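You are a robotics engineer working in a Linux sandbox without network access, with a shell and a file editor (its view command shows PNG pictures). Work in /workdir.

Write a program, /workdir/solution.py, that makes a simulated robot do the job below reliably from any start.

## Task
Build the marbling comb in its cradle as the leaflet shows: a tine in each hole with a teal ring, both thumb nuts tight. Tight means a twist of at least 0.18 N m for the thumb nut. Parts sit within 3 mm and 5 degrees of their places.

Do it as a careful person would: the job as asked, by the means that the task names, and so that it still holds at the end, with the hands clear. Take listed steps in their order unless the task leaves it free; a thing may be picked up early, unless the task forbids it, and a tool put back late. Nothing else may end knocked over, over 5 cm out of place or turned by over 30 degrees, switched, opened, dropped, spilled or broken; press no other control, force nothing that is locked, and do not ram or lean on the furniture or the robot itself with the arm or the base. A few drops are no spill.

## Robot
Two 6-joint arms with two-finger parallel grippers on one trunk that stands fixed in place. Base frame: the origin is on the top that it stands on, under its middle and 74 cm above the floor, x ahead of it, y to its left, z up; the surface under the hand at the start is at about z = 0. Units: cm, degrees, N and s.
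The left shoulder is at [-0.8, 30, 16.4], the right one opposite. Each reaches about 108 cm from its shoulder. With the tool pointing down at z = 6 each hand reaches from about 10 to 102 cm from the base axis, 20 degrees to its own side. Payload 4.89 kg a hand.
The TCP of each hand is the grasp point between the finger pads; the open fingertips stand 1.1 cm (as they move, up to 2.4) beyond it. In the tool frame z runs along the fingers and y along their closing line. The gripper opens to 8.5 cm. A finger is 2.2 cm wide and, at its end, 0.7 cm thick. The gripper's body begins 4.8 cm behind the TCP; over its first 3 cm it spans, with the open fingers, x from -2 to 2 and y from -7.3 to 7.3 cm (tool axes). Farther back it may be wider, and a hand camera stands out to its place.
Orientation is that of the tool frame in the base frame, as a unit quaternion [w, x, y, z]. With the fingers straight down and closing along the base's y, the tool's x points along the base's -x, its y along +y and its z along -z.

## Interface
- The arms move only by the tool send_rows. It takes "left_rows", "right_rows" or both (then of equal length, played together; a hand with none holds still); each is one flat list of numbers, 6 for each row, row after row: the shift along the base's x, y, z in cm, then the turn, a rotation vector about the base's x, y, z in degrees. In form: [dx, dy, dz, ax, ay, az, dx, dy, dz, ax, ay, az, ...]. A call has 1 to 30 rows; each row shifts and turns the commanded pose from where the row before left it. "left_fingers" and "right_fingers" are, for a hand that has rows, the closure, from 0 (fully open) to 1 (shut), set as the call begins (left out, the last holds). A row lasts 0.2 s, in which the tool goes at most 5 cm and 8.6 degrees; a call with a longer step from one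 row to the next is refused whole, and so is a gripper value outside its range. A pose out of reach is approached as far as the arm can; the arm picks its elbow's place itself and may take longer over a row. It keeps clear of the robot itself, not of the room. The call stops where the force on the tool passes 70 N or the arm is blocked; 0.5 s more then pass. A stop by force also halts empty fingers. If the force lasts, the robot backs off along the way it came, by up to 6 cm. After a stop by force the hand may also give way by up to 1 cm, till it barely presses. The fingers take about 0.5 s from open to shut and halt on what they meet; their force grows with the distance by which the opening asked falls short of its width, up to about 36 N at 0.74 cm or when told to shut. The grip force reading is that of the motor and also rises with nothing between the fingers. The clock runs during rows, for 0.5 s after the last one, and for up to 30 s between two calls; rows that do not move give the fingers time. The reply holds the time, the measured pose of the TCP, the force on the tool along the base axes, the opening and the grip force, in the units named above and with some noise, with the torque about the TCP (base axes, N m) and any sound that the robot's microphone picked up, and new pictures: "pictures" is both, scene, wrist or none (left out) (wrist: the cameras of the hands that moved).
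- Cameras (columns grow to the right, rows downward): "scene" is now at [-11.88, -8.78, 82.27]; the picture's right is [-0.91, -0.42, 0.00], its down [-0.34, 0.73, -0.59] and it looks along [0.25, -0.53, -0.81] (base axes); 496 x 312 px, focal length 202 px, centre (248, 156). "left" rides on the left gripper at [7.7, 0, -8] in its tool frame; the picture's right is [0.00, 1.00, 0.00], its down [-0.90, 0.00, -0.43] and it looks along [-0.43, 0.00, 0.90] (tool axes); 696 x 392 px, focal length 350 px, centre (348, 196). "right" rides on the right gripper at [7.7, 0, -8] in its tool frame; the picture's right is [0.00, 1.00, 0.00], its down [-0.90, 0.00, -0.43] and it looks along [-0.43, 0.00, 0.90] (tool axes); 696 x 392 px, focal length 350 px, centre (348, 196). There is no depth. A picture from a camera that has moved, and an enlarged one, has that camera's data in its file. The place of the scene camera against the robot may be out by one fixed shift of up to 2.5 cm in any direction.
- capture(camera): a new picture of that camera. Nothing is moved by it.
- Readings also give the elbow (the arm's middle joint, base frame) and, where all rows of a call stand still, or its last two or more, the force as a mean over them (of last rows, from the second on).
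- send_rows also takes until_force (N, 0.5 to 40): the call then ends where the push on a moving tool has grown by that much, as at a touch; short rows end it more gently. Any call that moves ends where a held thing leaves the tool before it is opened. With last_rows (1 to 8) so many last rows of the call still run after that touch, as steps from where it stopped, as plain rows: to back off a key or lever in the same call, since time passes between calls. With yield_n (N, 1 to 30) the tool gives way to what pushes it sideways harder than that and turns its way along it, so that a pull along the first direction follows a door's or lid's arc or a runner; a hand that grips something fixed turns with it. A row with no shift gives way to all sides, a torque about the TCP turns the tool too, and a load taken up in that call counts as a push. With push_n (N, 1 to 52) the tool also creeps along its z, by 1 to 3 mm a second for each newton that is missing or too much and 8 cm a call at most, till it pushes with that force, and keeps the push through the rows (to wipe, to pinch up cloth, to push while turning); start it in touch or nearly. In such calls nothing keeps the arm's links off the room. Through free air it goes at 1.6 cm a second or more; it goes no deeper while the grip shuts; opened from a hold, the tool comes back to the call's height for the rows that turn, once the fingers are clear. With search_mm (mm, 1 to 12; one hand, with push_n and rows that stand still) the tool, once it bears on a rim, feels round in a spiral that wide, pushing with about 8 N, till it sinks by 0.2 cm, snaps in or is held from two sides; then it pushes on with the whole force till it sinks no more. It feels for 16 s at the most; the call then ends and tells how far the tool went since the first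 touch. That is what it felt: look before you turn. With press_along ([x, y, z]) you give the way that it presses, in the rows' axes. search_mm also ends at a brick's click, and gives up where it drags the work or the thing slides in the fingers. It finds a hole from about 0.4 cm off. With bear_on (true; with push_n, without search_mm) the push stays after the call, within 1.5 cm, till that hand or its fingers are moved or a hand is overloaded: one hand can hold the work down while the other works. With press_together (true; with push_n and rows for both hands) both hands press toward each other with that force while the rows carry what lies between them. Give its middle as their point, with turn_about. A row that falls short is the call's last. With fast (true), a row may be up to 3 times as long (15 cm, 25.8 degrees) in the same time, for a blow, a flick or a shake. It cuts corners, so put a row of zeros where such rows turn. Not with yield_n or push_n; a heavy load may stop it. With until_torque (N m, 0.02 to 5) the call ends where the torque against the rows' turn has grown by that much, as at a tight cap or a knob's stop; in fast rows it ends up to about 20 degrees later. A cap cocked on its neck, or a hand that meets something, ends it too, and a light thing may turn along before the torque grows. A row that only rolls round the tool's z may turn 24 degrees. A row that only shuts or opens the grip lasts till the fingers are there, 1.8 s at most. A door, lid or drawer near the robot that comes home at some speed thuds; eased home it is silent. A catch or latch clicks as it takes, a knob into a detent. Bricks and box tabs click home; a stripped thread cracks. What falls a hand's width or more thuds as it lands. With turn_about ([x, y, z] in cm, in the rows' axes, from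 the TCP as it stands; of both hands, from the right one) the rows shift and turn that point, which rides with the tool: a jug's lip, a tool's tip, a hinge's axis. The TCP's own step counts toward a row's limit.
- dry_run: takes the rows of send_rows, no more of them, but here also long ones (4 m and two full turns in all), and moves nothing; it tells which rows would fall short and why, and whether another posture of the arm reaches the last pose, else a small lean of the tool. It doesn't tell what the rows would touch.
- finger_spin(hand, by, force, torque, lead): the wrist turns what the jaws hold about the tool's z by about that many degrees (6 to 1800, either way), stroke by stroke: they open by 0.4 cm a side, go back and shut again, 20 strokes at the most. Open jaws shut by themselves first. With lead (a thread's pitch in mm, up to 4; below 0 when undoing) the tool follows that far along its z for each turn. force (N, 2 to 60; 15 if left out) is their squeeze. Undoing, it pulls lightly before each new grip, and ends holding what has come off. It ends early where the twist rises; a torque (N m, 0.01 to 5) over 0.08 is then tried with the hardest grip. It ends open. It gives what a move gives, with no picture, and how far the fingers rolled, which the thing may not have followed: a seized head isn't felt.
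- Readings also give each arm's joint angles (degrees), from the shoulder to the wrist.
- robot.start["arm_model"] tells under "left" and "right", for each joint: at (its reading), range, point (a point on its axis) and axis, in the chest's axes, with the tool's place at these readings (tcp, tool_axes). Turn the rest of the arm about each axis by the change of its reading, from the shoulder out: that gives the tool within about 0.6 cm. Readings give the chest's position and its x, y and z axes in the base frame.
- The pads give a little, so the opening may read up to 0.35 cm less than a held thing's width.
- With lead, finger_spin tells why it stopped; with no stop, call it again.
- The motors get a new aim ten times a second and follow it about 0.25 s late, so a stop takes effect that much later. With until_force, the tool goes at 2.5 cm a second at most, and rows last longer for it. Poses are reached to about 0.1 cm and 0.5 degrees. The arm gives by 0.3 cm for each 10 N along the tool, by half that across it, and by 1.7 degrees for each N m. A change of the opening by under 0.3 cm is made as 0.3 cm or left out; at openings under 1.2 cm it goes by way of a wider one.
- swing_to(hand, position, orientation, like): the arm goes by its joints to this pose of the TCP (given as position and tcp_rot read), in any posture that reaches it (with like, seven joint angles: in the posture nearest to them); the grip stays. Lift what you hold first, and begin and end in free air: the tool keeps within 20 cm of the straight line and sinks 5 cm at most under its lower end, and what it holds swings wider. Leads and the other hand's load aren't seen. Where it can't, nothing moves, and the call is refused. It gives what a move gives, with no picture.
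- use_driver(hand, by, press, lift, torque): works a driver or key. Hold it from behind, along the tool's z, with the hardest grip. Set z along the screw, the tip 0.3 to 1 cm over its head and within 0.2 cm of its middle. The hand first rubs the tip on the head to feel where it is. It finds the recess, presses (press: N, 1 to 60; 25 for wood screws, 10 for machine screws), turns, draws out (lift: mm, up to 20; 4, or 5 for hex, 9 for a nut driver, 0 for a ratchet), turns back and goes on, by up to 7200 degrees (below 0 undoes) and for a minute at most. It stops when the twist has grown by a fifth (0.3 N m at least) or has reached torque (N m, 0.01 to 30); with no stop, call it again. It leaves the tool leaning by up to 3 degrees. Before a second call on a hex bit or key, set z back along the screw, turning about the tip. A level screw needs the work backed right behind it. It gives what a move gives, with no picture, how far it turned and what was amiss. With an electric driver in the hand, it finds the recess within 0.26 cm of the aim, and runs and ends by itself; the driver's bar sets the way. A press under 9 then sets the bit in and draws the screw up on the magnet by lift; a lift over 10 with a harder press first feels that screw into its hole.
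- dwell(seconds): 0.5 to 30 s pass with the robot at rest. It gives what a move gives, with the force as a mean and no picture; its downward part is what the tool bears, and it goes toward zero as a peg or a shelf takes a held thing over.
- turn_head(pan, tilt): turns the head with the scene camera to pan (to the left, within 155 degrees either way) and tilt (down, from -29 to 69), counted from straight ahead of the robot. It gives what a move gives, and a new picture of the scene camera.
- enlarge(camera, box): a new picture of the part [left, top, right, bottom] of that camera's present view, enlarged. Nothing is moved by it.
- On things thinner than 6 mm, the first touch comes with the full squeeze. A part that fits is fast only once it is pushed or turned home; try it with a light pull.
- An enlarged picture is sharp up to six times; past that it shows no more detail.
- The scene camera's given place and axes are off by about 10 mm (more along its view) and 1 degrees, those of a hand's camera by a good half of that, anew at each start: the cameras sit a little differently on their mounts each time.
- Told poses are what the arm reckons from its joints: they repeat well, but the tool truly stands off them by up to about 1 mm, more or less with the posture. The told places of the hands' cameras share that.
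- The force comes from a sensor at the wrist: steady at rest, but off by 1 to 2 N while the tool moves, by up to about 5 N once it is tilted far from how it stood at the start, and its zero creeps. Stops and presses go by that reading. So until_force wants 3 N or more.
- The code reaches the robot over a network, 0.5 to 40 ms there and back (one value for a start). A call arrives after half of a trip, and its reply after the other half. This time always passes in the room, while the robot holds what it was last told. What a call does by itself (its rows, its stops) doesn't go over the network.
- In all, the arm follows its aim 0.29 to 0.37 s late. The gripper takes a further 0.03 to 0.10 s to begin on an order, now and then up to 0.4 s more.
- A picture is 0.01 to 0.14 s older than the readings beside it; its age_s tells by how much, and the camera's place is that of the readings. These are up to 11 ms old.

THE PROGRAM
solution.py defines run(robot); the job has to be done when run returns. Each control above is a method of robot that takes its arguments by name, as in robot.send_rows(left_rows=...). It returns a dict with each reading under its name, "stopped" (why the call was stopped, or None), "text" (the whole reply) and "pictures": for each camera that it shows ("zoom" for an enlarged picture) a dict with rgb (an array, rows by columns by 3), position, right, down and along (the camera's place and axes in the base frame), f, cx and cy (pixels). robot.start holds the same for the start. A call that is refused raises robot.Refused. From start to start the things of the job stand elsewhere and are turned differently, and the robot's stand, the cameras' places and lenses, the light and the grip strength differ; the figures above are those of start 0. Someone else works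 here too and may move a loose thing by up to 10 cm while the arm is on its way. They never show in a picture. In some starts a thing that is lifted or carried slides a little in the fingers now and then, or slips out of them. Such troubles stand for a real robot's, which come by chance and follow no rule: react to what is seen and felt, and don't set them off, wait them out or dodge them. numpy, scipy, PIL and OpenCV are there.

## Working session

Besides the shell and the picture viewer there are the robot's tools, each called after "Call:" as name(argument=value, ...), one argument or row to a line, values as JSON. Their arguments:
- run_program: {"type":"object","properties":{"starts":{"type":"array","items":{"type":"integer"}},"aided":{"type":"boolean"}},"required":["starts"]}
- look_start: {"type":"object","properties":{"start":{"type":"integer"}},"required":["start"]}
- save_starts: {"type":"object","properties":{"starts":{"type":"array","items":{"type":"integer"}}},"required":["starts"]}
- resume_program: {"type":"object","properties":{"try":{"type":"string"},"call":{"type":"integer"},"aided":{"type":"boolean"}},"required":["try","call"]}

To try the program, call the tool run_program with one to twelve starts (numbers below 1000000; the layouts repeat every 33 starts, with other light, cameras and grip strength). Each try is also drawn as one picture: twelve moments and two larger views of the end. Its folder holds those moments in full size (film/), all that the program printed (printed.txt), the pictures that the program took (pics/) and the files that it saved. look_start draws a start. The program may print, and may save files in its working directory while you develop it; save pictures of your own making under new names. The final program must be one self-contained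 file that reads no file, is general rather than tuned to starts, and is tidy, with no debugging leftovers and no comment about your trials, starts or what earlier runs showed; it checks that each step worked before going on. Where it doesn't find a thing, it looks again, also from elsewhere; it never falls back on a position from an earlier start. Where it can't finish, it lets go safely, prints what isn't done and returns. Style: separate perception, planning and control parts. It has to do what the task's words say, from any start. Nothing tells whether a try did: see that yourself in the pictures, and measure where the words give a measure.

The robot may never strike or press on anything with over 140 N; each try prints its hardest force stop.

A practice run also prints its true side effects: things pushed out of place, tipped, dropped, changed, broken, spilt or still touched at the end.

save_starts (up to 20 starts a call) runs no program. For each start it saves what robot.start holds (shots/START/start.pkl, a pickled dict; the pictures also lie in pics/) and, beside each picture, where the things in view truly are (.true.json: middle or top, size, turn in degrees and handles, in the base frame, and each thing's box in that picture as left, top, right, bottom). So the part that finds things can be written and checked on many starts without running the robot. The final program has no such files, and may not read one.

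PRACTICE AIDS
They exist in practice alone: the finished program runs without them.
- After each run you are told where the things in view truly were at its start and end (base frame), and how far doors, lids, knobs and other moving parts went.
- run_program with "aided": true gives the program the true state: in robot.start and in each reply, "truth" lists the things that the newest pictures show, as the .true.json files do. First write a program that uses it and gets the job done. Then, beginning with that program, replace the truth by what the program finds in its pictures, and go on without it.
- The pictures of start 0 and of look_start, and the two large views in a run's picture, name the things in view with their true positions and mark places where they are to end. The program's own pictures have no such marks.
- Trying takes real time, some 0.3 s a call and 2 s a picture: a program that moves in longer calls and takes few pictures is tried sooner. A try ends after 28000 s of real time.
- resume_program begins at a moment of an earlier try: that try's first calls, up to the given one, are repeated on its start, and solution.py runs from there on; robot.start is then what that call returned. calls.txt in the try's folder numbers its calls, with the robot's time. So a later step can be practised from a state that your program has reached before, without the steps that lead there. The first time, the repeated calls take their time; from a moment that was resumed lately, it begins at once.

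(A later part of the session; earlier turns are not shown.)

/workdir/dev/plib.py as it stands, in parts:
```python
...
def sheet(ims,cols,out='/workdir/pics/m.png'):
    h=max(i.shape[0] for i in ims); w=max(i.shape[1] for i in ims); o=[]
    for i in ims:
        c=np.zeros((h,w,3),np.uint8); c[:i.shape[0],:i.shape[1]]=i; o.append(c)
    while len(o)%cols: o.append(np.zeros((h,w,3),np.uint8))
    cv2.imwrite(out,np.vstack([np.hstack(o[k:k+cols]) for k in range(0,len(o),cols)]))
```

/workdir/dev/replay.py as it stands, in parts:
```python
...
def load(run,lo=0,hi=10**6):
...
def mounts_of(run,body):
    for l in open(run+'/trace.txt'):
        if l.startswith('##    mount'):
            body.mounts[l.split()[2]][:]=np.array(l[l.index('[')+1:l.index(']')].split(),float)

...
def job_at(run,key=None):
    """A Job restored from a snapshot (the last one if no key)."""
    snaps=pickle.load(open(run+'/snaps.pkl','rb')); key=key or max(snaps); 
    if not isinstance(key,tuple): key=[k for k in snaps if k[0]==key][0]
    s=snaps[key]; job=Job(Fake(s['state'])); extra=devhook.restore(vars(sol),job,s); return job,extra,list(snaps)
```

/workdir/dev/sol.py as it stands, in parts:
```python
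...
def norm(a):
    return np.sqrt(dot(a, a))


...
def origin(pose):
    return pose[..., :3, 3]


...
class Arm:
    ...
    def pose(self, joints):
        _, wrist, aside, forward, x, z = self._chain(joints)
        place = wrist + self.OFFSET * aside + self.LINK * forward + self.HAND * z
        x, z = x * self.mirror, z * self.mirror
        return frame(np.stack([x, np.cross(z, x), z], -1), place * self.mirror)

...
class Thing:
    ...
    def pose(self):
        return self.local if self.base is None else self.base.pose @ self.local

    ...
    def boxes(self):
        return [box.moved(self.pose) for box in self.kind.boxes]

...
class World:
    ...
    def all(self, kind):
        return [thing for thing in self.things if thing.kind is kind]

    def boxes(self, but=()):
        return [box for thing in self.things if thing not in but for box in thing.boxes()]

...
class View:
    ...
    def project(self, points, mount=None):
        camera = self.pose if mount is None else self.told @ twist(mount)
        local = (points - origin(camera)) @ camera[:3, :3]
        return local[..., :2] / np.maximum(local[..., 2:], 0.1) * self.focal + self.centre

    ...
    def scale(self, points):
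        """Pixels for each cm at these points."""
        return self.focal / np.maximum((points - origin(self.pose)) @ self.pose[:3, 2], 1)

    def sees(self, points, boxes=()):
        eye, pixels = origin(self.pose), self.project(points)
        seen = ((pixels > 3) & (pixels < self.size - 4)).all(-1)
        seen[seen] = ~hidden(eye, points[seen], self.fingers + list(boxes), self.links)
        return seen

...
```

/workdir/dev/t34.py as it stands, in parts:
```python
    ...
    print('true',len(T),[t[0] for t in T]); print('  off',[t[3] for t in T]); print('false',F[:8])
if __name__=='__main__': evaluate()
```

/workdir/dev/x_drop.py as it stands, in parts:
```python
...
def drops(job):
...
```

Call:
run_program(
  starts=[100,109,111,115,116,118],
  aided=true,
)

```text
start 100: the program ran to its end; ended at 446 s after 294 calls; force stops 0; side effects: none; picture: runs/037_start100/film.png
truly, at the start (base frame, cm): comb spine middle [22.8, -18.0, 2.4], turned 179.0 degrees; comb tine middle [28.2, -4.1, 3.3], turned -57.0 degrees; comb tine middle [30.2, -7.5, 3.3], turned -57.0 degrees; comb tine middle [32.3, -10.9, 3.3], turned -57.0 degrees; comb tine middle [25.3, -68.3, 3.3], turned -54.0 degrees; comb tine middle [27.8, -71.4, 3.3], turned -54.0 degrees; comb handle bar middle [35.3, -65.5, 1.8], turned 92.0 degrees; thumb nut middle [15.6, -8.2, 0.7], turned -101.0 degrees; thumb nut middle [31.7, -36.4, 0.7], turned -18.0 degrees; tine holder middle [30.2, -7.5, 1.4], turned -59.0 degrees; walnut bow tie middle [34.0, 9.5, 0.7], turned 8.0 degrees; walnut bow tie middle [28.5, 9.5, 0.7], turned 3.0 degrees; comb leaflet middle [53.4, -39.0, 13.3], turned -94.0 degrees; walnut bow tie middle [23.0, 9.5, 0.7], turned -6.0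 degrees; tine holder middle [25.3, -68.3, 1.4], turned -52.0 degrees; short frame bar middle [23.0, 19.1, 0.9], turned -3.0 degrees
truly, at the end (base frame, cm): comb spine middle [20.5, -41.0, 7.2], turned -90.0 degrees; comb tine middle [27.4, -39.2, 0.4], turned -147.0 degrees; comb tine middle [30.6, -19.6, 0.4], turned -105.0 degrees; comb tine middle [30.6, -35.0, 1.4], turned -154.0 degrees; comb tine middle [27.8, -28.8, 0.4], turned 58.0 degrees; comb tine middle [30.7, -32.8, 0.4], turned -138.0 degrees; comb tine middle [35.1, -41.4, 0.4], turned -157.0 degrees; comb handle bar middle [38.2, -50.2, 1.8], turned 88.0 degrees; thumb nut middle [14.2, -36.7, 0.7], turned 130.0 degrees; thumb nut middle [31.7, -36.4, 0.7], turned -18.0 degrees; frame leaflet middle [51.9, 45.0, 13.3], turned -90.0 degrees; walnut bow tie middle [34.0, 9.5, 0.7], turned 8.0 degrees; short frame bar middle [23.0, 19.1, 0.9], turned -3.0 degrees; walnut bow tie middle [28.5, 9.5, 0.7], turned 3.0 degrees
[65] DROP tine [ 35.  -31.2   5.2] 56 65
[91] DROP tine [ 34.7 -30.4   5. ] 82 91
[117] DROP tine [ 34.9 -31.1   5.2] 108 117
[126] failure the fingers met something on their way to the thumb nut
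[183] DROP tine [ 22.6 -37.8  16. ] 174 183
[208] DROP tine [ 27.4 -24.6  15.9] 199 208
[234] DROP tine [ 21.4 -39.2  16. ] 225 234
[262] DROP thumb nut [ 20.4 -45.9  15.8] 252 262
[292] DROP handle bar [ 26.5 -37.8  19.8] 283 292
[294] The comb is built and both nuts are tight.
[294] END 446.1 cpu 27

start 109: the program ran to its end; ended at 482 s after 313 calls; force stops 0; side effects: none; picture: runs/037_start109/film.png
truly, at the start (base frame, cm): comb spine middle [33.3, -29.3, 2.4], turned -60.0 degrees; comb tine middle [16.3, -70.1, 3.3], turned -95.0 degrees; comb tine middle [16.0, -74.1, 3.3], turned -95.0 degrees; comb tine middle [15.9, -78.1, 3.3], turned -95.0 degrees; comb handle bar middle [30.0, -55.1, 1.8], turned 72.0 degrees; thumb nut middle [27.1, 4.9, 0.7], turned 30.0 degrees; thumb nut middle [41.3, -75.8, 0.7], turned -120.0 degrees; tine holder middle [19.0, -6.7, 1.4], turned -115.0 degrees; tine holder middle [16.1, -74.1, 1.4], turned -93.0 degrees; comb leaflet middle [54.3, -40.4, 13.3], turned -86.0 degrees; short frame bar middle [23.0, 19.1, 0.9], turned -3.0 degrees
truly, at the end (base frame, cm): comb spine middle [20.4, -41.0, 7.2], turned -90.0 degrees; comb tine middle [32.1, -39.5, 0.4], turned 122.0 degrees; comb tine middle [12.5, -7.6, 0.4], turned -38.0 degrees; comb tine middle [17.9, -21.8, 0.4], turned 173.0 degrees; comb tine middle [23.2, -58.6, 0.4], turned 2.0 degrees; comb tine middle [24.6, -56.1, 0.6], turned 87.0 degrees; comb tine middle [23.8, -75.6, 0.4], turned 5.0 degrees; comb handle bar middle [28.5, -42.1, 1.7], turned 110.0 degrees; thumb nut middle [24.9, -24.7, 0.7], turned -3.0 degrees; thumb nut middle [34.0, -39.1, 0.7], turned 24.0 degrees; frame leaflet middle [51.9,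 45.0, 13.3], turned -90.0 degrees
[54] DROP tine [ 31.9 -56.4  14. ] 45 54
[82] DROP tine [ 32.9 -43.9   6.8] 71 82
[112] DROP tine [ 32.7 -42.3   6. ] 101 112
[142] DROP thumb nut [ 46.9 -28.8  20.4] 133 142
[152] Trying again, as the spine is not where it was.
[204] DROP tine [ 21.6 -30.5  19.4] 193 204
[232] DROP tine [ 21.8 -41.1  16.3] 223 232
[259] DROP tine [ 19.9 -45.2  16.1] 250 259
[286] DROP thumb nut [ 20.4 -30.5  14.3] 277 286
[311] DROP handle bar [ 26.4 -38.2  19.8] 301 311
[313] The comb is built and both nuts are tight.
[313] END 481.6 cpu 30

start 111: the program ran to its end; ended at 293 s after 193 calls; force stops 0; side effects: none; picture: runs/037_start111/film.png
truly, at the start (base frame, cm): comb spine middle [28.8, -20.8, 2.4], turned 101.0 degrees; comb handle bar middle [36.5, -51.7, 1.8], turned -94.0 degrees; thumb nut middle [37.8, -12.3, 0.7], turned -57.0 degrees; thumb nut middle [25.3, -71.9, 0.7], turned 162.0 degrees; walnut bow tie middle [34.0, 9.5, 0.7], turned 8.0 degrees; tine holder middle [15.6, -73.2, 1.4], turned -76.0 degrees; walnut bow tie middle [28.5, 9.5, 0.7], turned 3.0 degrees; comb leaflet middle [53.5, -43.8, 13.3], turned -95.0 degrees; walnut bow tie middle [23.0, 9.5, 0.7], turned -6.0 degrees; tine holder middle [15.8, -2.7, 1.4], turned -110.0 degrees
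truly, at the end (base frame, cm): 
[63] DROP tine [ 32.8 -54.   14.4] 54 63
[89] DROP tine [ 36.  -26.9   5. ] 80 89
[112] DROP tine [ 31.6 -47.3  13.7] 103 112
[136] DROP thumb nut [ 32.2 -36.    5.1] 127 136
[163] DROP handle bar [ 38. -30.   6.] 154 163
[179] failure the part slipped from the left hand
[191] DROP spine [ 28.4 -18.1   7.9] 181 191
[193] The comb is built and both nuts are tight.
[193] END 292.5 cpu 27

start 115: the program ran to its end; ended at 210 s after 115 calls; force stops 0; side effects: none; picture: runs/037_start115/film.png
truly, at the start (base frame, cm): comb tine middle [13.3, -64.3, 3.3], turned -94.0 degrees; comb tine middle [13.1, -68.3, 3.3], turned -94.0 degrees; comb tine middle [13.0, -72.3, 3.3], turned -94.0 degrees; comb handle bar middle [42.0, -81.6, 1.8], turned 70.0 degrees; thumb nut middle [30.8, -44.1, 0.7], turned -116.0 degrees; thumb nut middle [28.3, -61.2, 0.7], turned -3.0 degrees; tine holder middle [13.1, -68.3, 1.4], turned -92.0 degrees; tine holder middle [29.2, -8.1, 1.4], turned -58.0 degrees
truly, at the end (base frame, cm): comb spine middle [28.2, -29.5, 2.0], turned 28.0 degrees; comb handle bar middle [38.1, -44.9, 1.8], turned -62.0 degrees; thumb nut middle [30.3, -44.3, 0.7], turned -127.0 degrees; thumb nut middle [31.6, -46.1, 1.2], turned 54.0 degrees; frame leaflet middle [51.9, 45.0, 13.3], turned -90.0 degrees; short frame bar middle [23.0, 27.1, 0.9], turned 3.0 degrees; short frame bar middle [23.0, 19.1, 0.9], turned -3.0 degrees
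[31] no move tine
[31] no move tine
[31] no move tine
[58] DROP thumb nut [ 31.8 -33.1   6. ] 49 58
[83] DROP handle bar [ 38.5 -42.2   9.9] 73 83
[113] DROP spine [ 25.8 -32.2  15.9] 104 113
[115] The comb is built and both nuts are tight.
[115] END 210.0 cpu 38

start 116: the program ran to its end; ended at 416 s after 280 calls; force stops 0; side effects: none; picture: runs/037_start116/film.png
truly, at the start (base frame, cm): comb spine middle [33.3, -32.7, 2.4], turned -114.0 degrees; comb tine middle [31.6, -68.2, 3.3], turned -97.0 degrees; comb tine middle [31.1, -72.2, 3.3], turned -97.0 degrees; comb tine middle [30.8, -76.2, 3.3], turned -97.0 degrees; comb handle bar middle [4.6, -68.2, 1.8], turned -65.0 degrees; thumb nut middle [46.9, -13.8, 0.7], turned -130.0 degrees; thumb nut middle [27.1, -82.4, 0.7], turned -120.0 degrees; tine holder middle [31.2, -72.2, 1.4], turned -95.0 degrees; comb leaflet middle [53.4, -40.6, 13.3], turned -88.0 degrees; short frame bar middle [23.0, 19.1, 0.9], turned -3.0 degrees; tine holder middle [13.5, -4.4, 1.4], turned -129.0 degrees
truly, at the end (base frame, cm): comb spine middle [20.5, -41.0, 7.2], turned -90.0 degrees; comb tine middle [18.7, -23.8, 0.4], turned -131.0 degrees; comb handle bar middle [4.6, -68.2, 1.8], turned -65.0 degrees; thumb nut middle [32.5, -75.6, 3.5], turned -110.0 degrees; frame leaflet middle [51.9, 45.0, 13.3], turned -90.0 degrees; short frame bar middle [23.0, 27.1, 0.9], turned 3.0 degrees
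[59] DROP tine [ 30.  -55.4  10.9] 50 59
[85] DROP tine [ 33.3 -48.9   5.6] 76 85
[112] DROP tine [ 29.8 -50.4  13.2] 103 112
[140] DROP thumb nut [ 39.  -62.9  10.2] 130 140
[198] DROP tine [ 19.4 -36.7  17.6] 189 198
[224] DROP tine [ 20.2 -44.1  16.6] 215 224
[251] DROP tine [ 21.6 -45.4  16. ] 242 251
[278] DROP thumb nut [ 20.5 -30.6  14.2] 269 278
[278] no move handle bar
[280] The comb is built and both nuts are tight.
[280] END 416.2 cpu 33

start 118: the program ran to its end; ended at 384 s after 262 calls; force stops 0; side effects: none; picture: runs/037_start118/film.png
truly, at the start (base frame, cm): comb spine middle [13.9, -27.6, 2.4], turned 2.0 degrees; comb tine middle [38.9, -74.4, 3.3], turned -127.0 degrees; comb tine middle [36.5, -77.6, 3.3], turned -127.0 degrees; comb tine middle [34.3, -80.9, 3.3], turned -127.0 degrees; comb handle bar middle [39.8, -94.3, 1.8], turned 17.0 degrees; thumb nut middle [37.7, -27.0, 0.7], turned 131.0 degrees; thumb nut middle [34.8, -46.1, 0.7], turned 33.0 degrees; short frame bar middle [23.0, 14.1, 0.9], turned -3.0 degrees; comb leaflet middle [52.0, -37.2, 13.3], turned -92.0 degrees; tine holder middle [36.6, -77.7, 1.4], turned -125.0 degrees; tine holder middle [15.4, -14.2, 1.4], turned -83.0 degrees
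truly, at the end (base frame, cm): comb spine middle [20.5, -46.0, 7.2], turned -90.0 degrees; comb tine middle [35.6, -66.6, 0.4], turned 88.0 degrees; comb tine middle [34.3, -49.1, 0.4], turned -160.0 degrees; comb tine middle [14.8, -27.8, 0.4], turned -40.0 degrees; thumb nut middle [40.1, -34.1, 0.7], turned 29.0 degrees; thumb nut middle [33.8, -44.1, 0.7], turned 55.0 degrees; frame leaflet middle [51.9, 40.0, 13.3], turned -90.0 degrees; short frame bar middle [23.0, 14.1, 0.9], turned -3.0 degrees; walnut bow tie middle [34.0, 4.5, 0.7], turned 8.0 degrees
[28] no move tine
[28] no move tine
[28] no move tine
[57] DROP thumb nut [ 32.2 -38.9   5.6] 46 57
[73] Trying again, as the left hand falls short of its aim.
[119] Trying again, as the spine is not where it was.
[128] Trying again, as the spine is not where it was.
[183] DROP tine [ 21.4 -37.7  19.9] 173 183
[209] DROP tine [ 21.3 -40.4  16.5] 200 209
[235] DROP tine [ 21.8 -52.8  16. ] 226 235
[260] DROP thumb nut [ 32.2 -44.4  16.2] 250 260
[260] no move handle bar
[262] The comb is built and both nuts are tight.
[262] END 383.9 cpu 56
```

```bash
cd /workdir/dev; cat > t44.py <<'E'
from replay import *
# collects the drop cases: views, truth of the newly landed part
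def cases():
    for run in sorted(glob.glob('/workdir/runs/037_start*')):
        known=[]
        for name,near,n0,n1 in pickle.load(open(run+'/drops.pkl','rb')):
            b,views,_=load(run,n0,n1); mounts_of(run,b)
            key={'tine':'comb tine','thumb nut':'thumb nut','handle bar':'comb handle bar','spine':'comb spine'}[name]
            T={}
            for v in views:
                for t in v.state.get('truth',[]):
                    if t['name']==key: T[tuple(np.round(t['centre']))]=t
            job,extra,_=job_at(run,(n0,'find'))
            T=[t for t in T.values() if all(norm(np.array(t['centre'])-x.pose[:3,:3]@[0,0,t['size'][2]/2]-origin(x.pose))>1 for x in job.world.things if x.kind.name==name)]
            new=[t for t in T if all(norm(np.array(t['centre'])-k)>.7 for k in known)]
            known+=[np.array(t['centre']) for t in new]
            yield run,name,near,views,new,T,job
if __name__=='__main__':
    ims=[]
    for run,name,near,views,new,T,job in cases():
        print(run[-3:],views[0].n,name,near.round(1),[(t['centre'],t.get('tilt'),t['yaw'],round(float(norm((t['centre']-near)[:2])),1)) for t in new])
        for t in new[:1]:
            c=np.array(t['centre']); vs=[v for v in views if v.sees(c[None])[0]]
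            for v in sorted(vs,key=lambda v:-v.sees(c[None],job.world.boxes())[0].astype(int))[:1]:
                p=v.project(c); s=v.scale(c)*(12 if name in('tine','thumb nut') else 34)
                im=cv2.warpAffine(v.rgb[...,::-1],np.array([[200/s,0,100-p[0]*200/s],[0,200/s,100-p[1]*200/s]]),(200,200),flags=cv2.INTER_CUBIC)
                cv2.putText(im,f'{run[-3:]}/{v.n} {t.get("tilt")}',(3,14),0,.45,(0,0,255)); ims.append(im)
    sheet(ims,8)
E
python3 t44.py
```

```text
100 59 tine [ 35.  -31.2   5.2] [([32.7, -40.1, 0.4], 85, 43.0, 9.2)]
100 85 tine [ 34.7 -30.4   5. ] [([31.5, -31.9, 0.4], 85, 52.0, 3.5)]
100 111 tine [ 34.9 -31.1   5.2] [([30.5, -33.1, 1.1], 100, -4.0, 4.8), ([30.8, -32.8, 0.4], 85, -139.0, 4.5), ([31.8, -41.3, 0.4], 85, -143.0, 10.7)]
100 177 tine [ 22.6 -37.8  16. ] [([30.6, -35.0, 1.4], 75, -154.0, 8.5), ([27.8, -28.8, 0.4], 85, 58.0, 10.4)]
100 202 tine [ 27.4 -24.6  15.9] [([30.6, -19.6, 0.4], 85, -105.0, 6.0)]
100 228 tine [ 21.4 -39.2  16. ] [([28.4, -38.8, 0.4], 85, 19.0, 7.0)]
100 255 thumb nut [ 20.4 -45.9  15.8] [([14.2, -36.7, 0.7], 0, 130.0, 11.0)]
100 286 handle bar [ 26.5 -37.8  19.8] [([38.2, -50.2, 1.8], 0, 88.0, 17.1)]
109 48 tine [ 31.9 -56.4  14. ] [([23.8, -75.6, 0.4], 85, 5.0, 20.8)]
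109 74 tine [ 32.9 -43.9   6.8] [([25.2, -55.0, 1.0], 72, 141.0, 13.5)]
109 104 tine [ 32.7 -42.3   6. ] [([23.9, -58.2, 0.4], 85, -149.0, 18.2)]
109 136 thumb nut [ 46.9 -28.8  20.4] [([34.9, -39.1, 1.4], 130, 35.0, 15.9)]
109 196 tine [ 21.6 -30.5  19.4] [([17.9, -21.8, 0.4], 85, 173.0, 9.4)]
109 226 tine [ 21.8 -41.1  16.3] [([22.9, -21.2, 0.4], 85, -153.0, 19.9)]
109 253 tine [ 19.9 -45.2  16.1] [([27.3, -45.4, 0.8], 95, -104.0, 7.4)]
109 280 thumb nut [ 20.4 -30.5  14.3] [([24.9, -24.7, 0.7], 0, -3.0, 7.4), ([34.0, -39.1, 0.7], 180, 24.0, 16.1)]
109 304 handle bar [ 26.4 -38.2  19.8] [([28.5, -42.1, 1.7], 111, 110.0, 4.5)]
111 57 tine [ 32.8 -54.   14.4] [([27.4, -76.4, 0.4], 85, 85.0, 23.0)]
111 83 tine [ 36.  -26.9   5. ] [([37.1, -27.8, 0.4], 85, -7.0, 1.4)]
111 106 tine [ 31.6 -47.3  13.7] [([15.1, -57.8, 0.4], 85, 175.0, 19.5)]
111 130 thumb nut [ 32.2 -36.    5.1] []
111 157 handle bar [ 38. -30.   6.] []
111 184 spine [ 28.4 -18.1   7.9] []
115 52 thumb nut [ 31.8 -33.1   6. ] [([31.6, -46.1, 1.2], 90, 54.0, 13.0)]
115 76 handle bar [ 38.5 -42.2   9.9] [([38.1, -44.9, 1.8], 0, -62.0, 2.7)]
115 107 spine [ 25.8 -32.2  15.9] [([28.2, -29.5, 2.0], 119, 28.0, 3.6)]
116 53 tine [ 30.  -55.4  10.9] [([13.5, -77.0, 0.4], 85, -33.0, 27.2)]
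116 79 tine [ 33.3 -48.9   5.6] [([35.0, -50.7, 0.4], 85, 8.0, 2.4)]
116 106 tine [ 29.8 -50.4  13.2] [([23.6, -69.2, 0.4], 85, -35.0, 19.8)]
116 133 thumb nut [ 39.  -62.9  10.2] [([32.5, -75.6, 3.5], 0, -110.0, 14.2)]
116 192 tine [ 19.4 -36.7  17.6] [([8.9, -14.1, 0.4], 85, -142.0, 24.9)]
116 218 tine [ 20.2 -44.1  16.6] [([18.7, -23.8, 0.4], 85, -131.0, 20.4)]
116 245 tine [ 21.6 -45.4  16. ] [([35.0, -43.7, 0.4], 85, -64.0, 13.5)]
116 272 thumb nut [ 20.5 -30.6  14.2] [([40.4, -36.7, 0.7], 0, 173.0, 20.8)]
118 49 thumb nut [ 32.2 -38.9   5.6] [([33.8, -44.1, 0.7], 0, 55.0, 5.4)]
118 176 tine [ 21.4 -37.7  19.9] [([14.8, -27.8, 0.4], 85, -40.0, 11.9)]
118 203 tine [ 21.3 -40.4  16.5] [([34.3, -49.1, 0.4], 85, -160.0, 15.6)]
118 229 tine [ 21.8 -52.8  16. ] [([35.6, -66.6, 0.4], 85, 88.0, 19.5)]
118 253 thumb nut [ 32.2 -44.4  16.2] [([40.1, -34.1, 0.7], 180, 29.0, 13.0)]
```

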